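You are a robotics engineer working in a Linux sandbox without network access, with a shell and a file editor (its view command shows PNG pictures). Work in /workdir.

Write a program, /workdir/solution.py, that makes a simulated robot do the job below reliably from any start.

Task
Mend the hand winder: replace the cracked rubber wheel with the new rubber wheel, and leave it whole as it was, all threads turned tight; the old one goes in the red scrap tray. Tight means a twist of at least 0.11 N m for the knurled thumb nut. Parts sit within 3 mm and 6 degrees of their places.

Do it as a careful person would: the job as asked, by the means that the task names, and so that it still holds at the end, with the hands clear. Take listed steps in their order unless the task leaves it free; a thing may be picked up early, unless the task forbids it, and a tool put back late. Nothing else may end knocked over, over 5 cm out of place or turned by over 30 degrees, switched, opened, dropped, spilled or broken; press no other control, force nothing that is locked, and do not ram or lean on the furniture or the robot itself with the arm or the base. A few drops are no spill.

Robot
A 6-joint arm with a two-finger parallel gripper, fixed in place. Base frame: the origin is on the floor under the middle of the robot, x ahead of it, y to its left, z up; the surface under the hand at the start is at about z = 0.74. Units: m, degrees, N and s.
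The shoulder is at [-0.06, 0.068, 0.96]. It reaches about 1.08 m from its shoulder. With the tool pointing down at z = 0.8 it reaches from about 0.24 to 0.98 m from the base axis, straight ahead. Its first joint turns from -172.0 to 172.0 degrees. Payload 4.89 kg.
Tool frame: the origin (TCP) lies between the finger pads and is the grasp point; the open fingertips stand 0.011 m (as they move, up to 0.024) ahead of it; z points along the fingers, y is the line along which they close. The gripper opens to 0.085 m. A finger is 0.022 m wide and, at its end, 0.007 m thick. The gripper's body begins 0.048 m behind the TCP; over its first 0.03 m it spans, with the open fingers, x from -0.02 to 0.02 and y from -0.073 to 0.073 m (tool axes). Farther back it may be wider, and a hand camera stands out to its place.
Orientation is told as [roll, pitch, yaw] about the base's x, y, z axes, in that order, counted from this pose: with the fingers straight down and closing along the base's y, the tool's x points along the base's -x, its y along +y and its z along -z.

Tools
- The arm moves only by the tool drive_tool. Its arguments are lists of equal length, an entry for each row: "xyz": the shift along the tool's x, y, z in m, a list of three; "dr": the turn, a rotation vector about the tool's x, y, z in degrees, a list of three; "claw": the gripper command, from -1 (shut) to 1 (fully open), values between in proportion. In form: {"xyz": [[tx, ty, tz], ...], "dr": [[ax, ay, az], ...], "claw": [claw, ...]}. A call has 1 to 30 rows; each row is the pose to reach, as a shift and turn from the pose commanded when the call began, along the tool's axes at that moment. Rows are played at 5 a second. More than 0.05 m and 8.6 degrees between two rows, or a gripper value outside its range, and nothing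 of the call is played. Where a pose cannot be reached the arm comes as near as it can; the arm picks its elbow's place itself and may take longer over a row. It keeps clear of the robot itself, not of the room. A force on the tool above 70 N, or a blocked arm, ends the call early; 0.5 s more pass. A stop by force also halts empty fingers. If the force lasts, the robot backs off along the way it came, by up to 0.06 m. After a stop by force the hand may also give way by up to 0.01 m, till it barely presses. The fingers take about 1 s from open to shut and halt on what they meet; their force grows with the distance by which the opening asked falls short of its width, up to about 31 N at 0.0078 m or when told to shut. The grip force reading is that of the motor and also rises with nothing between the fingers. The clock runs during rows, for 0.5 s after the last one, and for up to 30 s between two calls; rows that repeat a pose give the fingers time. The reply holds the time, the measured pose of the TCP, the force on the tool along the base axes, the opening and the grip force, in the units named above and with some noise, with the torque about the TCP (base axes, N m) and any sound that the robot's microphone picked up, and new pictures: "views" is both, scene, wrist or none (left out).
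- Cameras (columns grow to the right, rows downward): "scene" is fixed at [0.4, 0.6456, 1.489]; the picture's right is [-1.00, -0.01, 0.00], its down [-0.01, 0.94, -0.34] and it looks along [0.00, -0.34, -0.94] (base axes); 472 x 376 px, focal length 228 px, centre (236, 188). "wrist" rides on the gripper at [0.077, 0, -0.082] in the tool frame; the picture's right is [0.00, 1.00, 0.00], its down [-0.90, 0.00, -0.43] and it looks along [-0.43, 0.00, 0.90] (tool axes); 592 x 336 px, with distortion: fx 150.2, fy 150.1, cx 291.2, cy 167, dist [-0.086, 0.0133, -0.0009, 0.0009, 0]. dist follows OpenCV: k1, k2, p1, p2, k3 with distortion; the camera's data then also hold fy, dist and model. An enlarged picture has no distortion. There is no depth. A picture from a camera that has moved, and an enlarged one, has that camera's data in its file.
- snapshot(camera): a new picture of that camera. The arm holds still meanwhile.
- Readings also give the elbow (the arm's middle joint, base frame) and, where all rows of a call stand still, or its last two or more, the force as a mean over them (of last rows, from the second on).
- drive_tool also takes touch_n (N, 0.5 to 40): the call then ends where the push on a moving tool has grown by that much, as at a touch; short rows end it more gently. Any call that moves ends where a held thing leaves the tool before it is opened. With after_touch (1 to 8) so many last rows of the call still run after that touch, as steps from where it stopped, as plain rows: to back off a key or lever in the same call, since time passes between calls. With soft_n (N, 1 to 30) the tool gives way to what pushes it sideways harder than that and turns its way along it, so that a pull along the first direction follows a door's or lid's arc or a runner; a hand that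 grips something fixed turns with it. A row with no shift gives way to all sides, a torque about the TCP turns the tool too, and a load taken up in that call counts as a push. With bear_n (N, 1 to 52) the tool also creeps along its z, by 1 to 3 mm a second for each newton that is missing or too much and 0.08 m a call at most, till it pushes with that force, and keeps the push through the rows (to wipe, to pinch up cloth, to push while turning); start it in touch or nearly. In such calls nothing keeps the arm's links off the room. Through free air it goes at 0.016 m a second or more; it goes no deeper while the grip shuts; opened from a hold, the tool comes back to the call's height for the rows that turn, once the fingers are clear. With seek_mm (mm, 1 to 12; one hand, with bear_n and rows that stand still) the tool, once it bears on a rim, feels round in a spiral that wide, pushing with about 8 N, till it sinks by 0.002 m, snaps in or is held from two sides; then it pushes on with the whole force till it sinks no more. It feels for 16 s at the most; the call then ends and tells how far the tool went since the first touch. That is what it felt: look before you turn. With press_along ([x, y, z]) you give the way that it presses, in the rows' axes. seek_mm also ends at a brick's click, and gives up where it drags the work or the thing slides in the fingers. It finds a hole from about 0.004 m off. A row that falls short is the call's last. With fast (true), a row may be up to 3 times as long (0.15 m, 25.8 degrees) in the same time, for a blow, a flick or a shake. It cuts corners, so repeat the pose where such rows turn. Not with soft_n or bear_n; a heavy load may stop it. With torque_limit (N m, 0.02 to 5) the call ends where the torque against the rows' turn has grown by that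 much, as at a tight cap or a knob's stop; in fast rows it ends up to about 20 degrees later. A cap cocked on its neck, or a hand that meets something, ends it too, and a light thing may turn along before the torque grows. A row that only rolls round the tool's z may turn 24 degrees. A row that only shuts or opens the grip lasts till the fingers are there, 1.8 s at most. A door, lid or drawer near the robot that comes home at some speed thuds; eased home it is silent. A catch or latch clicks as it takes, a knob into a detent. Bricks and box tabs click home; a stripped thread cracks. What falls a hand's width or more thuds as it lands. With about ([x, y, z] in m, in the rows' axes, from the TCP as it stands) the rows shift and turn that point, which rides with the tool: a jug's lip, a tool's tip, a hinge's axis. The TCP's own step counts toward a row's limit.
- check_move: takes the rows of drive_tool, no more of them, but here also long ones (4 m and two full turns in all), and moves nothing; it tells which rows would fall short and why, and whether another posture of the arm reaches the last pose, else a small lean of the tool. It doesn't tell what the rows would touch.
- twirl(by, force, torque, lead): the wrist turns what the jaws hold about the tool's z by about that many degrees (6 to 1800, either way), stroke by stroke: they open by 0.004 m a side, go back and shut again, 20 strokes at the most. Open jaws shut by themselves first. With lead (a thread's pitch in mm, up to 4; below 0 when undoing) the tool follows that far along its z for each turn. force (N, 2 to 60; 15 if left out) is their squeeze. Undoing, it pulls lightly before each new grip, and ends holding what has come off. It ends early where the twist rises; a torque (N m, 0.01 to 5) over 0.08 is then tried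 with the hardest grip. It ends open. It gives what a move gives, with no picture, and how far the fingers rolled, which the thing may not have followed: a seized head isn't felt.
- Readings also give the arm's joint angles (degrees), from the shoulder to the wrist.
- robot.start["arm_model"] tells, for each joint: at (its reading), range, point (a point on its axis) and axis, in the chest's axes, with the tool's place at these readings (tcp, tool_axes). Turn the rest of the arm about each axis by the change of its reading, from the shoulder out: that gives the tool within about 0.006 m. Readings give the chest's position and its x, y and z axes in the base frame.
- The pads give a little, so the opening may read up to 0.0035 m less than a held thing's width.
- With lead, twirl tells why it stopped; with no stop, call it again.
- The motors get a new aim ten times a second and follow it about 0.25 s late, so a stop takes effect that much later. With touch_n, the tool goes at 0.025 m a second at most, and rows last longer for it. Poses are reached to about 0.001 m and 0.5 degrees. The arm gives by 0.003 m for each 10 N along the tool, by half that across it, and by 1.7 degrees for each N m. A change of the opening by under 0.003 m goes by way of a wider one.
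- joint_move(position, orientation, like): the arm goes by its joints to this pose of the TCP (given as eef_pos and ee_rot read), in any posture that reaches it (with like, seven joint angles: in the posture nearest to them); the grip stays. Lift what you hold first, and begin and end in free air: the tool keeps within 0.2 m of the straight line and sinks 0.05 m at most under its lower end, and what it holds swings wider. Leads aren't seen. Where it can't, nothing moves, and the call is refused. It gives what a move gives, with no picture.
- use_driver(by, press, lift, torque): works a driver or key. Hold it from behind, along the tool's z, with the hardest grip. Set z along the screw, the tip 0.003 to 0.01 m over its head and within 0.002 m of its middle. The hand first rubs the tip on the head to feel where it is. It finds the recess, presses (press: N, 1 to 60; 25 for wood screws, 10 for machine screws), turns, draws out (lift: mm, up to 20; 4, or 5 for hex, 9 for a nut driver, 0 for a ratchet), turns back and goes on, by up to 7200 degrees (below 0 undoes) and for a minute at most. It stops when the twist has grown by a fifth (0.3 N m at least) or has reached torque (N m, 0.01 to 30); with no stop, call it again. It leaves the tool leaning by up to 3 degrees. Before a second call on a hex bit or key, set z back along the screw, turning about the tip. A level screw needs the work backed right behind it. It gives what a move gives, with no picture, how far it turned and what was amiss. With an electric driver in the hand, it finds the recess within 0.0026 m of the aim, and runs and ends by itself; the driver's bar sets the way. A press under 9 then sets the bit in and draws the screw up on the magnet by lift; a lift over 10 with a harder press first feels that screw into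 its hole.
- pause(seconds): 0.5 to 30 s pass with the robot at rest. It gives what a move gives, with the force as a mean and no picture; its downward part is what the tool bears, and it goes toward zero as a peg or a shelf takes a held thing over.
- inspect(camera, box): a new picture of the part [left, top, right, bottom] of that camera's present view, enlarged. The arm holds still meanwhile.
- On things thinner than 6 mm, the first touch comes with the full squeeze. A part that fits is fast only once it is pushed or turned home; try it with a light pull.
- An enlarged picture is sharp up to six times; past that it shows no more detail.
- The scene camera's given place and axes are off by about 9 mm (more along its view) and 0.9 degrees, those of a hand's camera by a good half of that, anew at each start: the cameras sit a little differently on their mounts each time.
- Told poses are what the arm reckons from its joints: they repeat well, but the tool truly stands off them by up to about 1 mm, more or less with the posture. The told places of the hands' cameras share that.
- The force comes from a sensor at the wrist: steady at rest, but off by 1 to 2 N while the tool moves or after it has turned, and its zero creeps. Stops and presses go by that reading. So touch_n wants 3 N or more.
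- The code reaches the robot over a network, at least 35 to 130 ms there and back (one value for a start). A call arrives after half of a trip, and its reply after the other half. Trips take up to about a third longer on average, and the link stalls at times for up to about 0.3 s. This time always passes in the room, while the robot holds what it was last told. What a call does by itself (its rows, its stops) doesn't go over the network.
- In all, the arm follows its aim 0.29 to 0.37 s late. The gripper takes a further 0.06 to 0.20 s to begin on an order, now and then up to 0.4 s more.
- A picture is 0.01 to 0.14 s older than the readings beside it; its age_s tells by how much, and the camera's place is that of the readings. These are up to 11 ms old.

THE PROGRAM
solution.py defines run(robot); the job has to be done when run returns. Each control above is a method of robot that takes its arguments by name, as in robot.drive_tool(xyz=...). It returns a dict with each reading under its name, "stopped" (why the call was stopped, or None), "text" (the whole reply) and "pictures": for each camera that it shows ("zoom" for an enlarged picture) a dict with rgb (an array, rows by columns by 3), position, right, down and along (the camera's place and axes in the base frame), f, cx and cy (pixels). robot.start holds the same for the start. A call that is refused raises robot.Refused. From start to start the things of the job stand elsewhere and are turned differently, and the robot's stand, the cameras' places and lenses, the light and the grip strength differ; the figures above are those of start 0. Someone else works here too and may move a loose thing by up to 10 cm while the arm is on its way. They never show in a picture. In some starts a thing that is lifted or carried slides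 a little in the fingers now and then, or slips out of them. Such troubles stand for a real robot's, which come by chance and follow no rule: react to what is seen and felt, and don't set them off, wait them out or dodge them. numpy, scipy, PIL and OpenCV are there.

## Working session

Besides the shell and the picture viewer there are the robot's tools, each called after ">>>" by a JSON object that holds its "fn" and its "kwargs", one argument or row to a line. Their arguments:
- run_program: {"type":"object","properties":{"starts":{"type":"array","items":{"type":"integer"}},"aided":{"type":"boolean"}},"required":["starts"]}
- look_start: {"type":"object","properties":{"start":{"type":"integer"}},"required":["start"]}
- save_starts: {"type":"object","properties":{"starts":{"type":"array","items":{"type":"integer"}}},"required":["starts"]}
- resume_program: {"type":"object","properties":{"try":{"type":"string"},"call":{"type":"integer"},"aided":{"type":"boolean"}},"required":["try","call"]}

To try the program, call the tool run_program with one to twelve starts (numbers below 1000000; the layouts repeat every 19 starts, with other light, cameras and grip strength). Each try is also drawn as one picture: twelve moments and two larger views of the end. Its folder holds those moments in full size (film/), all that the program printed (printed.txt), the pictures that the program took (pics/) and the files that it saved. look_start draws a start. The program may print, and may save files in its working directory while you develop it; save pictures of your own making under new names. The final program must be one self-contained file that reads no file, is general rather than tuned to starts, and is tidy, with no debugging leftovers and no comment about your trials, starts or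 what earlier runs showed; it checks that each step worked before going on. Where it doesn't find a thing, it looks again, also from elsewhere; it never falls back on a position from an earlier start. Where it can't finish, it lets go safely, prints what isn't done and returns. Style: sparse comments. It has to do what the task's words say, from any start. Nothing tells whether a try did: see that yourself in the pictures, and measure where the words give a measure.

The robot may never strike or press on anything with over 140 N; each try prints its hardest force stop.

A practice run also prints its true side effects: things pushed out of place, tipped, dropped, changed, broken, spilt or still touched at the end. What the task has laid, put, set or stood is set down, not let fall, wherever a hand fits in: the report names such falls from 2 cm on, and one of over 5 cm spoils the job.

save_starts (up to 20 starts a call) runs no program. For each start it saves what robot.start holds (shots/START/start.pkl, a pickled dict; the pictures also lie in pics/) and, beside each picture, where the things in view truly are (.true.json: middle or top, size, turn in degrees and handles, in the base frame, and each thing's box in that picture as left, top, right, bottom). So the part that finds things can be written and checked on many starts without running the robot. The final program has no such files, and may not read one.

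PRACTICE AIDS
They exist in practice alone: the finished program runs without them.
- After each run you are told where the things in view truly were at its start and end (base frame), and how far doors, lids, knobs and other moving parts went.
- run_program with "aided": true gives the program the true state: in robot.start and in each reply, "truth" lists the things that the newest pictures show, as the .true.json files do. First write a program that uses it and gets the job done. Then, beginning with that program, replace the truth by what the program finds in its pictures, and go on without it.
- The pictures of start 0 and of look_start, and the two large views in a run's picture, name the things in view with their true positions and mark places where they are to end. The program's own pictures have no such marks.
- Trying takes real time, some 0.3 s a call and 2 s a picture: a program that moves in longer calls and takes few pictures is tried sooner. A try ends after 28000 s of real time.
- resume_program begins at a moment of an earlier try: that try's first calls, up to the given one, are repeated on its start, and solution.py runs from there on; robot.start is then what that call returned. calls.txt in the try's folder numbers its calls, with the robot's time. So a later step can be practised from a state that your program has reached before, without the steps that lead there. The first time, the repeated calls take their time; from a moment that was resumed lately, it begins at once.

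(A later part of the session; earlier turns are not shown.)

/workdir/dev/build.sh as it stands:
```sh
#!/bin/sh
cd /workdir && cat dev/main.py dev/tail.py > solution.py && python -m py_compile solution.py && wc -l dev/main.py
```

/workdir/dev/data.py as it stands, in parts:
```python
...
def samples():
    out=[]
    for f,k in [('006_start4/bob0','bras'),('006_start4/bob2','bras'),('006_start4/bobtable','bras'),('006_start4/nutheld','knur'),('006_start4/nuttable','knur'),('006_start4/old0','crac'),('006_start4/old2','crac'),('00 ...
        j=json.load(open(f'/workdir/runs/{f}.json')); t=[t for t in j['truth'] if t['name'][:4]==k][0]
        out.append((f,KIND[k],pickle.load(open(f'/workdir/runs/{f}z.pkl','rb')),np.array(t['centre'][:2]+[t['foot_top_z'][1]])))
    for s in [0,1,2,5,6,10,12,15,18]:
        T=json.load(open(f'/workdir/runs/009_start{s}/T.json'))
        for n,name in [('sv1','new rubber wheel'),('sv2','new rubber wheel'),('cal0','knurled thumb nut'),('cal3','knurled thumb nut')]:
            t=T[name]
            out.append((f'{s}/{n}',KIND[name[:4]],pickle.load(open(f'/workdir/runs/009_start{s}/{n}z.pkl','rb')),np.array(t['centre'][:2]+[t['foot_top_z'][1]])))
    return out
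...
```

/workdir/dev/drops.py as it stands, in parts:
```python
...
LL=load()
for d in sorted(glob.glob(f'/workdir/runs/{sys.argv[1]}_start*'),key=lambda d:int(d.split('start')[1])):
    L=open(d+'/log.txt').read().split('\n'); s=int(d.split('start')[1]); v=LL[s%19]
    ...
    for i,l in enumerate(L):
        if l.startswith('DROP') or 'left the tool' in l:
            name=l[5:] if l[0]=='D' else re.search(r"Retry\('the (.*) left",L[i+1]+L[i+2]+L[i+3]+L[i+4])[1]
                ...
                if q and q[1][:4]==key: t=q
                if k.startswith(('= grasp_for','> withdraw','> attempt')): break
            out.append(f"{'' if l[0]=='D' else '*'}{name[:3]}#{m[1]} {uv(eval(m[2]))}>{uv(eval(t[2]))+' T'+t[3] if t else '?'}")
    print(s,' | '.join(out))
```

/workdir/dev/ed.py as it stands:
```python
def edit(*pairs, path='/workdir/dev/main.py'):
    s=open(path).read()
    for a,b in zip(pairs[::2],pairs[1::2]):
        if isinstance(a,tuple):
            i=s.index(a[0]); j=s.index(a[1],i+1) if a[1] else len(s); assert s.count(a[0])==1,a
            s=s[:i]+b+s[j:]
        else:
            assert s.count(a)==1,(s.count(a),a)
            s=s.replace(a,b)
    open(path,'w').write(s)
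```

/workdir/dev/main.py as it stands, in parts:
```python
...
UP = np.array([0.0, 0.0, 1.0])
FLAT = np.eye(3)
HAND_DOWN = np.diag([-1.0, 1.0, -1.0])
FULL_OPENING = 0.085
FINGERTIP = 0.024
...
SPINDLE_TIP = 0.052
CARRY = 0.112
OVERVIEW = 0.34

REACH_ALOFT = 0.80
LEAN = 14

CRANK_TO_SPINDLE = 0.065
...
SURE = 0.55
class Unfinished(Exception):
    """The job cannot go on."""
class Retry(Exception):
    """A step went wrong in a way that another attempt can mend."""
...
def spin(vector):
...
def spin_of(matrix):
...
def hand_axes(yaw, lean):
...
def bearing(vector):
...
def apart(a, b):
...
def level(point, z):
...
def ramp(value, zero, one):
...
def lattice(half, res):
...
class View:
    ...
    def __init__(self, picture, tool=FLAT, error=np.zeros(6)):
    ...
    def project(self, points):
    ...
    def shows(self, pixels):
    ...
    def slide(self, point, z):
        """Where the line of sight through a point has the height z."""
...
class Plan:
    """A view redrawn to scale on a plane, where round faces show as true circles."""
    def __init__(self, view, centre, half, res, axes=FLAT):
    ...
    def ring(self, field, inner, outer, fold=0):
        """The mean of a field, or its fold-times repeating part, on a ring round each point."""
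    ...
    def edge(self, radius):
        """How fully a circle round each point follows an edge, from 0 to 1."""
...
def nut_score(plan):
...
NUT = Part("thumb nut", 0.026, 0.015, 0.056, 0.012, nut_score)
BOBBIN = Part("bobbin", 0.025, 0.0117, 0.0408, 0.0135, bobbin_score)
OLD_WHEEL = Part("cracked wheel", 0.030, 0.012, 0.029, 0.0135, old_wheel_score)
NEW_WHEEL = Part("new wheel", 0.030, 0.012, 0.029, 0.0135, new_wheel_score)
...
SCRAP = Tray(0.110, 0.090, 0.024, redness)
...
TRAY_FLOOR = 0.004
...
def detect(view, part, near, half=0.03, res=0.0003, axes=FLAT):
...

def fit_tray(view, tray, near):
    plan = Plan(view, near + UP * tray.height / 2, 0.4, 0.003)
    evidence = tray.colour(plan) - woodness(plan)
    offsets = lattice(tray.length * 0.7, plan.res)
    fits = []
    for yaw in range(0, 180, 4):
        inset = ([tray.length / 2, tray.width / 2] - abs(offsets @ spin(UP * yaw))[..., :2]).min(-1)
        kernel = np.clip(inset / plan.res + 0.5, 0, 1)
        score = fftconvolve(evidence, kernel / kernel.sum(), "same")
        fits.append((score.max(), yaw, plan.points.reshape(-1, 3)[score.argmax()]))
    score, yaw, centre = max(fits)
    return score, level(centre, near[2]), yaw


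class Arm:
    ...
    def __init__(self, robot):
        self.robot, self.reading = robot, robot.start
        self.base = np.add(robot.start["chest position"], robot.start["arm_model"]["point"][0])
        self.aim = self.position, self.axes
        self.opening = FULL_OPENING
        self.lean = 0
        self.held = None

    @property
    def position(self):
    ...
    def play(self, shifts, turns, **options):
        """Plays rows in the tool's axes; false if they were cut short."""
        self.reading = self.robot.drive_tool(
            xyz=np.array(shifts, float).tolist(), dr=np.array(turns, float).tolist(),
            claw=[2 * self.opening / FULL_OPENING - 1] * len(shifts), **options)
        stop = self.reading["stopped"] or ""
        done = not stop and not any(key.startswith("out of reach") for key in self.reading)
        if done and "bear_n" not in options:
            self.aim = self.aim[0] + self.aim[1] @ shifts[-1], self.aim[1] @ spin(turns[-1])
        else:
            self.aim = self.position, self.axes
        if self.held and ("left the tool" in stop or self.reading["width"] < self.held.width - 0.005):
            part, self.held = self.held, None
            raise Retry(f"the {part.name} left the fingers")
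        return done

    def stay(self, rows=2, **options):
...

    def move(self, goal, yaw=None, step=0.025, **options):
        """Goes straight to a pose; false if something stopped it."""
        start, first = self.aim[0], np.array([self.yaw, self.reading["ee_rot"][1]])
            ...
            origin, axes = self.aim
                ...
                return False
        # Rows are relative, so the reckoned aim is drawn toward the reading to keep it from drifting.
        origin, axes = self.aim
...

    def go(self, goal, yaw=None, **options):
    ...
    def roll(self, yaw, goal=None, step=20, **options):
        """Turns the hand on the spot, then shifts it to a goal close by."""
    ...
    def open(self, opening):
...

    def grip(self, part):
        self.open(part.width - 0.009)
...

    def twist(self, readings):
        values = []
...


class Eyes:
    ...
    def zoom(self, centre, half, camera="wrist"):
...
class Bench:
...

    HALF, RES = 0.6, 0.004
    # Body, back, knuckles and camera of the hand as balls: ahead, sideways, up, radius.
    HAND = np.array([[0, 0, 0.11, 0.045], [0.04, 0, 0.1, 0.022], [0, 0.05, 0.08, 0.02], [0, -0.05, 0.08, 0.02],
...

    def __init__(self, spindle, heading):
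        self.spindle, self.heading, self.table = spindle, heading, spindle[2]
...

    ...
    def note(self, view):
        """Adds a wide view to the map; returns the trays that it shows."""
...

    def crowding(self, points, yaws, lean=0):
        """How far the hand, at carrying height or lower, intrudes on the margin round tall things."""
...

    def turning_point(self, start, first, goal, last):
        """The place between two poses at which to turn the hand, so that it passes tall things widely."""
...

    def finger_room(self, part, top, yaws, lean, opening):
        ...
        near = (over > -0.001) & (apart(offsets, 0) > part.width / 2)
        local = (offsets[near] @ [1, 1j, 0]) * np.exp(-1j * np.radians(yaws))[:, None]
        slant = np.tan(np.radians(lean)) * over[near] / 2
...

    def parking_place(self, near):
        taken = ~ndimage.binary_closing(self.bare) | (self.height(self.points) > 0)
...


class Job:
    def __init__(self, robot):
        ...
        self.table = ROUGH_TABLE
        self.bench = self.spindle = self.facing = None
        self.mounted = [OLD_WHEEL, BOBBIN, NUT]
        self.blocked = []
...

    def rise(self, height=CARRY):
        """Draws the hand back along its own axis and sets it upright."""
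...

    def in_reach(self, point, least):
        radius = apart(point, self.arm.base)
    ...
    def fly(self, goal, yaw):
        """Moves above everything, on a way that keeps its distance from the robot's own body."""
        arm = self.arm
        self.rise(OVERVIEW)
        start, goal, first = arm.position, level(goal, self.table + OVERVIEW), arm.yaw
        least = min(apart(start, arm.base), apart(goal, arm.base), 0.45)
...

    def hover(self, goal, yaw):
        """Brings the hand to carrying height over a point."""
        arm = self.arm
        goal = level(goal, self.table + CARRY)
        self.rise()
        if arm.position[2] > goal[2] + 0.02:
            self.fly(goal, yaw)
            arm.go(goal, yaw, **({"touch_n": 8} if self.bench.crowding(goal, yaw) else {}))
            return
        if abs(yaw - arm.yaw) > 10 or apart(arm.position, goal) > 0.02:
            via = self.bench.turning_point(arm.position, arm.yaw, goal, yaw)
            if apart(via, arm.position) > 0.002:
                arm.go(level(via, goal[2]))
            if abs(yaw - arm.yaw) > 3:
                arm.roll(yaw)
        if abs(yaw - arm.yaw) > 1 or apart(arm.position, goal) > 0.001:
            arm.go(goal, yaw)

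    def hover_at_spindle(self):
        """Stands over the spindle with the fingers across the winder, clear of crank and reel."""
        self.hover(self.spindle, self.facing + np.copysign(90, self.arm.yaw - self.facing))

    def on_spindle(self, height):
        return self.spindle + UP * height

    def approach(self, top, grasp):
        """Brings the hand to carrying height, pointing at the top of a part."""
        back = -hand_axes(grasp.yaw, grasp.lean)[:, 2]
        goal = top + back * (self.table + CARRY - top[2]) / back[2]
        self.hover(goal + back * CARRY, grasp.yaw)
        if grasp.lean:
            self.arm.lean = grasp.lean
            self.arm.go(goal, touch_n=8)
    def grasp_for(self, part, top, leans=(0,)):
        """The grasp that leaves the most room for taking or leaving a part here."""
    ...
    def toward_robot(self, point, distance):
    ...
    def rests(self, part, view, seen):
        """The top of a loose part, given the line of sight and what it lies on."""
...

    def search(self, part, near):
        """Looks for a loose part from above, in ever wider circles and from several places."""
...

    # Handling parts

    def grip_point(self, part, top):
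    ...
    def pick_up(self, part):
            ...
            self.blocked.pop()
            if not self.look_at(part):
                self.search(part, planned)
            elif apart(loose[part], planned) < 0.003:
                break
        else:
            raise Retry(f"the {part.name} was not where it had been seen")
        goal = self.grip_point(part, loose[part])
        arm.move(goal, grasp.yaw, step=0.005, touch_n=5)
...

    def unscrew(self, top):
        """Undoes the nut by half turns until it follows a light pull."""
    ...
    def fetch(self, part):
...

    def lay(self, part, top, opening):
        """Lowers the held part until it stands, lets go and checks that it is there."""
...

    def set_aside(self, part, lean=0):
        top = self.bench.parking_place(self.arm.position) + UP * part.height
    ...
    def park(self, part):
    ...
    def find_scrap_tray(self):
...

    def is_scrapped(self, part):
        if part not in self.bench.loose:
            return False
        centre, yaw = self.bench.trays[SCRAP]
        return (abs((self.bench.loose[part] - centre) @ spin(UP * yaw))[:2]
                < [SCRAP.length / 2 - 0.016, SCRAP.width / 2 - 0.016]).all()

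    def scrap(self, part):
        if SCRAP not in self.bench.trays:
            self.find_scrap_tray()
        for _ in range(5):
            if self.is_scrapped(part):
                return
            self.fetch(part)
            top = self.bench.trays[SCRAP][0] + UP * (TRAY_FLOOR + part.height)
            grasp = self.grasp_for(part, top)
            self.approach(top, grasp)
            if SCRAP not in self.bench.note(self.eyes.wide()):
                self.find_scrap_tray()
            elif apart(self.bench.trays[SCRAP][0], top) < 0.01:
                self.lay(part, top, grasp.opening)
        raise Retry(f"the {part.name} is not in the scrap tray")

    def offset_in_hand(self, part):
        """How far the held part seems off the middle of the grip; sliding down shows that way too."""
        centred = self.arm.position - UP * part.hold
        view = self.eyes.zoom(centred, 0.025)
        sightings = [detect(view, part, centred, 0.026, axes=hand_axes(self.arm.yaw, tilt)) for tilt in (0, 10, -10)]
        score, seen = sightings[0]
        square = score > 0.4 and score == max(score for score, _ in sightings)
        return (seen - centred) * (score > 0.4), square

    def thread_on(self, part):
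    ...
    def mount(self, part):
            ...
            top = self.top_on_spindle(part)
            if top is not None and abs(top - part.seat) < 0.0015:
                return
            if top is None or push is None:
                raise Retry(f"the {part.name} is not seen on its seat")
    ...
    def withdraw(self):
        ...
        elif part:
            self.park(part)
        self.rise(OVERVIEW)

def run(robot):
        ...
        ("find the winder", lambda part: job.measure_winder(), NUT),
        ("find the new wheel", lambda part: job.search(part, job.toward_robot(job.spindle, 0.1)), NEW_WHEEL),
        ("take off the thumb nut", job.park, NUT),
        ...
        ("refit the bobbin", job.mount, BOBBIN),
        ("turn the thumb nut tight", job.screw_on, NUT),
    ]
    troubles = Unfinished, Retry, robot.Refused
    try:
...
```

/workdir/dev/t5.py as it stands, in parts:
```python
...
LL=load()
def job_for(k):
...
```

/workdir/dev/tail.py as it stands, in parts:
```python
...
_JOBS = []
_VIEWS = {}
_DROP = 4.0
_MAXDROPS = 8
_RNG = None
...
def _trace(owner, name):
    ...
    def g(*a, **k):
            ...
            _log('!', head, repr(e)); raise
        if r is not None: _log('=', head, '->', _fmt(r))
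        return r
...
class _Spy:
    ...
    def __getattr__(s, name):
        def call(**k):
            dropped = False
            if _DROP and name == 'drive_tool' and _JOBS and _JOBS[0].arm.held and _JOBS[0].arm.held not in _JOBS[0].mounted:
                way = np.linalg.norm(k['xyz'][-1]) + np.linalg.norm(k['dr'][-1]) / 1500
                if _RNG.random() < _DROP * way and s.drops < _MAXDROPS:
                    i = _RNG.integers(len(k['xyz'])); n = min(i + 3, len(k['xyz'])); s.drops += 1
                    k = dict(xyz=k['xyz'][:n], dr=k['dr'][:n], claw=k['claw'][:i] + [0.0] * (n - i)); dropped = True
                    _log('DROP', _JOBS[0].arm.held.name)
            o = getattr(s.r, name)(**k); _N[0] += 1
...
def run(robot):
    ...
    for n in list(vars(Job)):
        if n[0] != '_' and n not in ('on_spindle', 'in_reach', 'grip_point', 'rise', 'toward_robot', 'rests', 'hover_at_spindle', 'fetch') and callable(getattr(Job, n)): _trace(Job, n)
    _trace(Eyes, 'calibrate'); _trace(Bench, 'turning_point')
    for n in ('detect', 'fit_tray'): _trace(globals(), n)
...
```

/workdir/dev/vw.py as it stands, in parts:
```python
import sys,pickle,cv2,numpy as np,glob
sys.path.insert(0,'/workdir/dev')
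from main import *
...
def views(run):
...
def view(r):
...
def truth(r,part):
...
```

```bash
cd /workdir && cat > dev/t6.py <<'E'
import sys; sys.path.insert(0,'/workdir/dev')
from vw import *
rows={}
for d in glob.glob(f'/workdir/runs/{sys.argv[1]}_start*'):
    V=views(d.split('/')[-1]); cnt={}
    for k,r in V.items():
        t=truth(r,NUT)
        if r['what']!=NUT.name or not t or r['half']!=(0.045,) or apart(r['near'],t['centre'])>.02: continue
        top=level(t['centre'],t['foot_top_z'][1])
        key=t['tilt']>150
        cnt[key]=cnt.get(key,0)+1
        if cnt[key]>4 or 10<t['tilt']<150: continue
        p=Plan(view(r),top,.03,.0004); sc=nut_score(p); i=np.unravel_index(sc.argmax(),sc.shape)
        q=Plan(view(r),p.points[i],.012,.0003); near=apart(q.points,p.points[i])<.003
        rows.setdefault(key,[]).append([sc.max(),p.ring(p.busy,.0058,.008)[i],p.ring(p.busy,.006,.009)[i]]+[q.edge(x)[near].max() for x in (.006,.0064,.0068,.0072,.0076)])
for key,v in sorted(rows.items()): print(key,len(v),np.round(np.min(v,0),2),np.round(np.max(v,0),2))
E
python dev/t6.py 014
```

```text
False 17 [0.83 0.01 0.01 0.22 0.19 0.15 0.1  0.09] [0.95 0.04 0.04 0.25 0.23 0.18 0.16 0.22]
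True 9 [0.39 0.31 0.28 0.62 0.53 0.57 0.62 0.47] [0.6  0.46 0.39 0.73 0.71 0.79 0.8  0.69]
```

```bash
cd /workdir && python - <<'E'
import sys; sys.path.insert(0,'dev')
from ed import edit
edit(
'''CARRY = 0.112
OVERVIEW = 0.34

REACH_ALOFT = 0.80
LEAN = 14
''','''GLIDE = 0.055
HOVER = 0.112
OVERVIEW = 0.34

REACH_ALOFT = 0.80
LEAN = 14
TIPPING_LEANS = (-35, 45)
''',
'''def fit_tray(''','''def shows_boss(view, top):
    """Whether the nut lies with its underside up."""
    return Plan(view, top, 0.011, 0.0003).edge(0.0068).max() > 0.4


def fit_tray(''',
'''        self.held = None

    @property''','''        self.held, self.span = None, 0

    @property''',
'''self.reading["width"] < self.held.width - 0.005''','''self.reading["width"] < self.span - 0.005''',
('    def move(self','        # Rows are relative'),'''    def move(self, goal, yaw=None, step=0.025, altitude=None, **options):
        """Goes straight to a pose, or at the altitude given for each point; false if something stopped it."""
        start, first = self.aim[0], np.array([self.yaw, self.reading["ee_rot"][1]])
        swing = [self.yaw if yaw is None else yaw, self.lean] - first
        count = int(max(np.linalg.norm(goal - start) / step, np.linalg.norm(swing) / 7.5)) + 1
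        for shares in np.array_split(np.r_[np.arange(1, count + 1) / count, 1], count // 22 + 1):
            points = start + np.outer(shares, goal - start)
            if altitude:
                points[:, 2] = altitude(points)
            origin, axes = self.aim
            turns = [spin_of(axes.T @ hand_axes(*(first + s * swing))) for s in shares]
            if not self.play((points - origin) @ axes, turns, **options):
                return False
''',
('    def grip(self','    def twist('),'''    def grip(self, part, anyhow=False):
        self.open(0 if anyhow else part.width - 0.009)
        self.stay(1)
        self.span = self.reading["width"]
        if not (0.008 < self.span < 0.036 if anyhow else abs(self.span - part.width) < 0.0035):
            raise Retry(f"the fingers missed the {part.name}")
        self.held = part

''',
('    # Body, back, knuckles','    def __init__(self, spindle'),'''    # Body, back, knuckles, camera and wrist as balls: ahead, sideways, up, radius.
    HAND = np.array([[0, 0, 0.11, 0.04], [0.04, 0, 0.1, 0.022], [0, 0.05, 0.08, 0.02], [0, -0.05, 0.08, 0.02],
                     [-0.085, 0, 0.1, 0.025], [0, 0, 0.25, 0.04]])

''',
('    def crowding(','    def turning_point'),'''    def lookup(self, field, places):
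        """The values of a map at places given as x + iy."""
        cells = (places - self.points[0, 0] @ XY) / self.RES
        return ndimage.map_coordinates(field, [cells.imag, cells.real], order=1, mode="nearest")

    def crowding(self, points, yaws, lean=0):
        """How far the hand, at hovering height or lower, intrudes on the margin round tall things."""
        offsets = self.HAND[:, :3] @ spin([0, lean, 0]).T @ XY * np.exp(1j * np.radians(yaws))[..., None]
        room = self.lookup(self.room, (points @ XY)[..., None] + offsets)
        return np.interp(room - self.HAND[:, 3], [-0.1, 0, 0.012, 0.022, 0.04], [9, 1, 0.5, 0.1, 0]).sum(-1)

    def skyline(self, points):
        """The height over the table that the fingertips must clear at these points."""
        offsets = lattice(0.09, 0.003).reshape(-1, 3)
        around = points[..., None, :] + offsets
        height = np.maximum(self.height(around), 0.075 * (self.lookup(self.room, around @ XY) < 0))
        return (height - 1.5 * np.maximum(apart(offsets, 0) - 0.04, 0)).max(-1)

''',
'''(offsets[near] @ [1, 1j, 0])''','''offsets[near] @ XY''',
'''FLAT = np.eye(3)
''','''XY = np.array([1, 1j, 0])
FLAT = np.eye(3)
''',
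('    def parking_place(','class Job'),'''    def free(self):
        """How far each point of the table is from anything that lies on it."""
        return ndimage.distance_transform_edt(ndimage.binary_closing(self.bare) & (self.height(self.points) == 0)) * self.RES

    def parking_place(self, near):
        free = self.free()
        merit = 8 * np.minimum(free, 0.05) + 4 * np.minimum(self.room, 0.14) - apart(self.points, near)
        best = np.unravel_index(merit.argmax(), merit.shape)
        if free[best] < 0.03:
            raise Unfinished("no free place on the table")
        return self.points[best]

    def tipping_place(self, base):
        """A place and a yaw at which the hand can lean far to both sides."""
        free = self.free()
        spots = self.points[::5, ::5][free[::5, ::5] > min(0.04, free.max() / 2)]
        yaws = bearing((spots - base).T)[:, None] + np.arange(-105, 106, 15)
        spots = spots[:, None]
        cost = sum(self.crowding(spots, yaws, lean) for lean in TIPPING_LEANS) + 30 * (apart(spots, base) - 0.57) ** 2
        for ahead in np.arange(-0.15, 0.16, 0.03):
            cost += 3 * ramp(self.lookup(free, spots @ XY + ahead * np.exp(1j * np.radians(yaws))), 0.05, 0) ** 2
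        spot, turn = np.unravel_index(cost.argmin(), cost.shape)
        return spots[spot, 0], yaws[spot, turn]


''',
'''        self.bench = self.spindle = self.facing = None
''','''        self.bench = self.spindle = self.facing = self.before = None
''',
('    def rise(self','    def in_reach'),'''    def altitude(self, points):
        """An empty hand travels over all low things; a part is carried as low as they allow."""
        if not self.arm.held:
            return self.table + HOVER
        return self.table + np.maximum(self.bench.skyline(points) + FINGERTIP + 0.012, GLIDE)

    def rise(self):
        """Draws the hand back along its own axis and sets it upright."""
        arm = self.arm
        climb = self.altitude(arm.position) - arm.aim[0][2]
        if arm.lean:
            back = -arm.axes[:, 2]
            arm.go(arm.aim[0] + back * max(climb, 0) / back[2], step=0.012)
            arm.lean = 0
            arm.go(arm.aim[0] + level(back, 0) * HOVER, step=0.015, altitude=self.altitude)
        elif climb > 0.003:
            arm.go(arm.aim[0] + UP * climb, step=0.012)

    def soar(self):
        self.rise()
        if self.arm.position[2] < self.table + OVERVIEW - 0.01:
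            self.arm.go(self.in_reach(level(self.arm.position, self.table + OVERVIEW), 0), step=0.03)

''',
'''        self.rise(OVERVIEW)
        start, goal''','''        self.soar()
        start, goal''',
'''        self.rise(OVERVIEW)
        for glance''','''        self.soar()
        for glance''',
('    def hover(self','    def hover_at_spindle'),'''    def hover(self, goal, yaw):
        """Brings the hand to its travelling height over a point, feeling its way where room is short."""
        arm = self.arm
        goal = level(goal, self.altitude(goal))
        wary = {"touch_n": 8} if self.bench.crowding(goal, yaw) > 0.1 else {}
        course = {"step": 0.015 if arm.held else 0.025, "altitude": self.altitude}
        self.rise()
        if arm.position[2] > self.table + HOVER + 0.02:
            self.fly(goal, yaw)
            arm.go(goal, yaw, **wary)
            return
        if arm.position[2] > self.altitude(arm.position) + 0.01:
            arm.go(level(arm.position, self.altitude(arm.position)))
        if abs(yaw - arm.yaw) > 10 or apart(arm.position, goal) > 0.02:
            via = self.bench.turning_point(arm.position, arm.yaw, goal, yaw)
            if apart(via, arm.position) > 0.002:
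                arm.go(via, **course, **wary)
            if abs(yaw - arm.yaw) > 3:
                arm.roll(yaw)
        if abs(yaw - arm.yaw) > 1 or apart(arm.position, goal) > 0.001:
            arm.go(goal, yaw, **course, **wary)

''',
('    def approach(','        if grasp.lean:\n            self.arm.lean'),'''    def approach(self, top, grasp):
        """Brings the hand to its travelling height, pointing at the top of a part."""
        back = -hand_axes(grasp.yaw, grasp.lean)[:, 2]
        goal = top + back * (self.altitude(top) - top[2]) / back[2]
        self.hover(goal + back * HOVER, grasp.yaw)
''',
('    def search(self','    # Handling parts'),'''    def survey(self):
        """Views the bench from always the same pose; returns the view and its plan."""
        middle = level(self.toward_robot(self.spindle, 0.1), self.table + 0.01)
        self.arm.open(FULL_OPENING)
        self.fly(middle, self.facing)
        view = self.eyes.zoom(middle, 0.3)
        return view, Plan(view, middle, 0.36, 0.0015)

    def find_stray(self, part):
        """Finds a part whose face cannot be seen, as a small change on the bench since the start."""
        view, now = self.survey()
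        before, places = self.before
        change = now.log - before.log
        seen = ndimage.binary_erosion(now.seen & before.seen, iterations=4)
        change = ramp(np.linalg.norm(change - np.median(change[seen], 0), axis=-1), 0.12, 0.4) * seen
        for place in (self.spindle, *places, *(top for other, top in self.bench.loose.items() if other is not part)):
            change[apart(now.points, view.slide(level(place, self.table + self.bench.height(place) / 2 + 0.006), now.points[0, 0, 2])) < 0.02] = 0
        score, seen = now.best(now.ring(change, 0, 0.013) - now.ring(change, 0.024, 0.036))
        if score > 0.3:
            self.bench.loose[part] = self.rests(part, view, seen)
        return score > 0.3

    def find_face(self, part, near, radius):
        """Looks for the face of a loose part from where the hand is, in ever wider circles."""
        tiles = lattice(0.4, 0.2).reshape(-1, 3)
        tiles = tiles[np.argsort(apart(tiles, 0))] + level(near, self.table + part.height)
        wide = self.eyes.wide()
        self.bench.note(wide)
        best = 0, None
        for tile in tiles[(apart(tiles, near) < radius) & wide.shows(wide.project(tiles))]:
            view = self.eyes.zoom(tile, 0.12)
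            score, seen = detect(view, part, tile, 0.125, 0.0006)
            if score > best[0] and apart(seen, self.spindle) > 0.008:
                best = score, self.rests(part, view, seen)
            if best[0] > 0.75:
                break
        if best[0] > SURE:
            self.bench.loose[part] = best[1]
        return best[0] > SURE

    def search(self, part, near):
        """Looks for a loose part from above, from several places."""
        self.arm.open(FULL_OPENING)
        lookouts = ((near, 0, 0.3), (self.toward_robot(self.spindle, 0.2), 0, 0.45),
                    (self.spindle, 80, 0.3), (self.toward_robot(self.spindle, 0.1), -80, 0.6))
        for lookout, turn, radius in lookouts:
            self.fly(lookout, self.facing + turn)
            if self.find_face(part, near, radius) or (self.before and not turn and self.find_stray(part)):
                return
        raise Unfinished(f"the {part.name} was not found")

    def find_spare(self, part):
        view, plan = self.survey()
        self.search(part, self.arm.position)
        self.before = plan, [self.bench.loose[part]]

    def look_at(self, part):
        """Updates the place of a loose part under the hand; false if it does not lie there face up."""
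        near = self.bench.loose[part]
        view = self.eyes.zoom(near, 0.04)
        score, seen = detect(view, part, near, 0.045, 0.0004)
        if score < SURE or (part is NUT and shows_boss(view, seen)):
            return False
        self.bench.loose[part] = self.rests(part, view, seen)
        return True

''',
'''            if not self.look_at(part):
                self.search(part, planned)
            elif apart(loose[part], planned) < 0.003:
                break
''','''            if not self.look_at(part):
                self.search(part, planned)
                if apart(loose[part], planned) < 0.012:
                    self.set_right(part)
            elif apart(loose[part], planned) < 0.003:
                break
''',
'''    def unscrew(self''','''    def set_right(self, part):
        """Takes a part that lies askew into the open and tips it over until it lies face up."""
        arm, top = self.arm, self.bench.loose[part]
        grasp = self.grasp_for(part, top)
        arm.open(grasp.opening + 0.004)
        self.approach(top, grasp)
        self.blocked.append((top, grasp))
        arm.move(self.grip_point(part, top), step=0.004, touch_n=4)
        arm.grip(part, anyhow=True)
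        del self.bench.loose[part]
        spot, yaw = self.bench.tipping_place(arm.base)
        top, opening = spot + UP * part.height, part.width + 0.016
        by_faces = arm.span < 0.02
        self.hover(top, yaw + by_faces * np.copysign(90, bearing(spot - arm.base) - yaw))
        self.lower(part, top, opening)
        if by_faces:
            self.hover(top, yaw)
        arm.go(top + UP * 0.025, step=0.005, touch_n=5)
        for _ in range(5):
            if self.look_at(part):
                return
            arm.lean = TIPPING_LEANS[0]
            arm.go(self.grip_point(part, top) + UP * 0.008)
            arm.move(self.grip_point(part, top), step=0.002, touch_n=4)
            arm.grip(part)
            arm.go(arm.position + UP * 0.012, step=0.006)
            arm.lean = TIPPING_LEANS[1]
            over = top + spin(UP * yaw) @ [0.005, 0, 0]
            arm.go(self.grip_point(part, over) + UP * 0.012)
            self.lower(part, over, opening)
            arm.lean = 0
            arm.go(top + UP * 0.025)
        raise Retry(f"the {part.name} does not lie face up")

    def unscrew(self''',
('    def lay(self','    def set_aside'),'''    def lower(self, part, top, opening):
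        """Lowers the held part until it stands, and lets go."""
        arm = self.arm
        goal = self.grip_point(part, top)
        if arm.move(goal + UP * 0.008, step=0.005, touch_n=4):
            arm.move(goal - UP * 0.006, step=0.001, touch_n=3)
        if arm.position[2] > goal[2] + 0.012:
            raise Retry(f"something is in the way of the {part.name}")
        arm.open(opening)
        self.bench.loose[part] = top

    def lay(self, part, top, opening):
        self.lower(part, top, opening)
        self.rise()
        if not self.look_at(part):
            self.search(part, top)

''',
('    def is_scrapped','    def offset_in_hand'),'''    def is_scrapped(self, part):
        if SCRAP not in self.bench.note(self.eyes.wide()):
            self.find_scrap_tray()
        centre, yaw = self.bench.trays[SCRAP]
        return (abs((self.bench.loose[part] - centre) @ spin(UP * yaw))[:2]
                < [SCRAP.length / 2 - 0.016, SCRAP.width / 2 - 0.016]).all()

    def scrap(self, part):
        if SCRAP not in self.bench.trays:
            self.find_scrap_tray()
        for _ in range(5):
            self.fetch(part)
            top = self.bench.trays[SCRAP][0] + UP * (TRAY_FLOOR + part.height)
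            grasp = self.grasp_for(part, top)
            self.approach(top, grasp)
            if SCRAP not in self.bench.note(self.eyes.wide()):
                self.find_scrap_tray()
            if apart(self.bench.trays[SCRAP][0], top) < 0.01:
                self.approach(top, grasp)
                self.lay(part, top, grasp.opening)
                if self.is_scrapped(part):
                    return
        raise Retry(f"the {part.name} is not in the scrap tray")

    def check_scrap(self, part):
        if part in self.bench.loose:
            self.search(part, self.bench.loose[part])
            if self.is_scrapped(part):
                return
        self.scrap(part)

''',
'abs(top - part.seat) < 0.0015:\n                return\n            if top is None or push','abs(top - part.seat) < 0.0035:\n                return\n            if top is None or push',
'''            self.park(part)
        self.rise(OVERVIEW)''','''            self.park(part)
        self.soar()''',
'''lambda part: job.search(part, job.toward_robot(job.spindle, 0.1)), NEW_WHEEL),''','''job.find_spare, NEW_WHEEL),''',
'''job.screw_on, NUT),
''','''job.screw_on, NUT),
        ("check the scrap tray", job.check_scrap, OLD_WHEEL),
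''')
edit("('on_spindle', 'in_reach',","('on_spindle', 'altitude', 'soar', 'in_reach',",
"_trace(Bench, 'turning_point')","_trace(Bench, 'tipping_place')",
'''        if r is not None: _log''','''        if name == 'survey':
            p = dict(r[0].picture); p['rgb'] = cv2.imencode('.png', p['rgb'])[1]
            _VIEWS[p.get('call')] = dict(picture=p, tool=r[0].tool, error=_JOBS[0].eyes.error, what='survey', near=r[1].points.mean((0, 1)), half=(), tcp=_JOBS[0].arm.position, held=False)
            return r
        if r is not None: _log''',
path='dev/tail.py')
E
grep -n "CARRY" dev/main.py; sh dev/build.sh; python - <<'E'
import sys; sys.path.insert(0,'/workdir/dev')
from t5 import *
import time
for k in range(19):
    j=job_for(k); b=j.bench
    b.loose[NEW_WHEEL]=np.array(LL[k]['W'])+UP*.006
    b.loose[BOBBIN]=b.parking_place(j.spindle)+UP*.012
    t=time.time(); s,y=b.tipping_place(j.arm.base)
    f=b.free()
    print(k,np.round((s-j.spindle)@spin(UP*b.heading),2)[:2],round(y-b.heading),'r',round(apart(s,j.arm.base),2),[round(float(b.crowding(s,y,l)),2) for l in TIPPING_LEANS],b.lookup(f,s@XY+np.arange(-.15,.16,.03)*np.exp(1j*np.radians(y))).min().round(3),round(time.time()-t,2), j.grasp_for(NEW_WHEEL,b.loose[NEW_WHEEL],(0,14,-14))[1])
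print(b.skyline(j.spindle+np.outer(np.arange(0,.16,.015),[0,-1,0])).round(3))
E
```

```text
1107 dev/main.py
0 [ 0.  -0.3] -26 r 0.57 [0.0, 0.0] 0.054 0.14 0
1 [ 0.08 -0.26] 59 r 0.57 [0.0, 0.0] 0.072 0.12 0
2 [ 0.  -0.3] -26 r 0.57 [0.0, 0.0] 0.058 0.12 0
3 [-0.06 -0.34] 20 r 0.57 [0.0, 0.0] 0.06 0.12 0
4 [ 0.  -0.3] -11 r 0.57 [0.0, 0.0] 0.075 0.1 0
5 [ 0.02 -0.26] 39 r 0.57 [0.0, 0.0] 0.063 0.08 0
6 [ 0.06 -0.26] 54 r 0.56 [0.0, 0.0] 0.053 0.08 0
7 [-0.02 -0.32] -23 r 0.57 [0.0, 0.0] 0.082 0.09 0
8 [ 0.04 -0.22] -46 r 0.52 [0.0, 0.0] 0.047 0.09 0
9 [-0.06 -0.28] -10 r 0.57 [0.0, 0.0] 0.077 0.09 0
10 [ 0.   -0.24] 0 r 0.53 [0.0, 0.0] 0.059 0.09 0
11 [ 0.   -0.26] -5 r 0.55 [0.0, 0.0] 0.055 0.09 0
12 [-0.4 -0.2] 173 r 0.55 [0.0, 0.02] 0.051 0.09 -14
13 [ 0.   -0.34] 2 r 0.62 [0.03, 0.0] 0.063 0.09 0
14 [-0.06 -0.28] -10 r 0.57 [0.0, 0.0] 0.078 0.09 0
15 [-0.16 -0.24] -3 r 0.57 [0.0, 0.0] 0.061 0.09 0
16 [ 0.06 -0.3 ] 145 r 0.57 [0.0, 0.0] 0.065 0.09 0
17 [ 0.06 -0.24] 138 r 0.5 [0.0, 0.0] 0.056 0.09 0
18 [ 0.02 -0.26] 24 r 0.57 [0.0, 0.0] 0.089 0.09 0
[0.056 0.056 0.056 0.056 0.044 0.026 0.024 0.024 0.024 0.024 0.024]
```

```bash
cd /workdir && python - <<'E'
import sys; sys.path.insert(0,'dev')
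from ed import edit
edit('''        cost = sum(self.crowding(spots, yaws, lean) for lean in TIPPING_LEANS) + 30 * (apart(spots, base) - 0.57) ** 2
''','''        cost = sum(self.crowding(spots, yaws, lean) for lean in TIPPING_LEANS)
        cost += 15 * (apart(spots, base) - 0.58) ** 2 + apart(spots, self.spindle)
''')
edit('''                    k = dict(xyz=k['xyz'][:n], dr=k['dr'][:n], claw=k['claw'][:i] + [0.0] * (n - i)); dropped = True
''','''                    c = k['claw'][0]
                    k = dict(xyz=k['xyz'][:n], dr=k['dr'][:n], claw=k['claw'][:i] + [0.0] * (n - i)); dropped = True
                    if _RNG.random() < _HIGH:
                        k = dict(xyz=[[0, 0, -.03], [0, 0, -.06]] + (np.array(k['xyz']) - [0, 0, .06]).tolist(), dr=[[0, 0, 0]] * 2 + k['dr'], claw=[c, c] + k['claw'])
''','_MAXDROPS = 8','_MAXDROPS = 6\n_HIGH = 0.7',
"and _JOBS[0].arm.held not in _JOBS[0].mounted:","and _JOBS[0].arm.held not in _JOBS[0].mounted and not _JOBS[0].arm.lean:",
"_DROP * way and","_DROP * way * (1.5 if _JOBS[0].arm.held is NUT else 0.6) and",path='dev/tail.py')
edit("if l.startswith('DROP') or 'left the tool' in l:","if l.startswith('DROP') or 'left the tool' in l and not L[i-1].startswith('DROP'):",
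"('= grasp_for','> withdraw','> attempt')","('= grasp_for','> withdraw','> attempt','> take_off','> screw_on')",
"    print(s,' | '.join(out))","    print(s,' | '.join(out),'right',sum(l.startswith('> set_right') for l in L))",path='dev/drops.py')
E
sh dev/build.sh
```

```text
1108 dev/main.py
```

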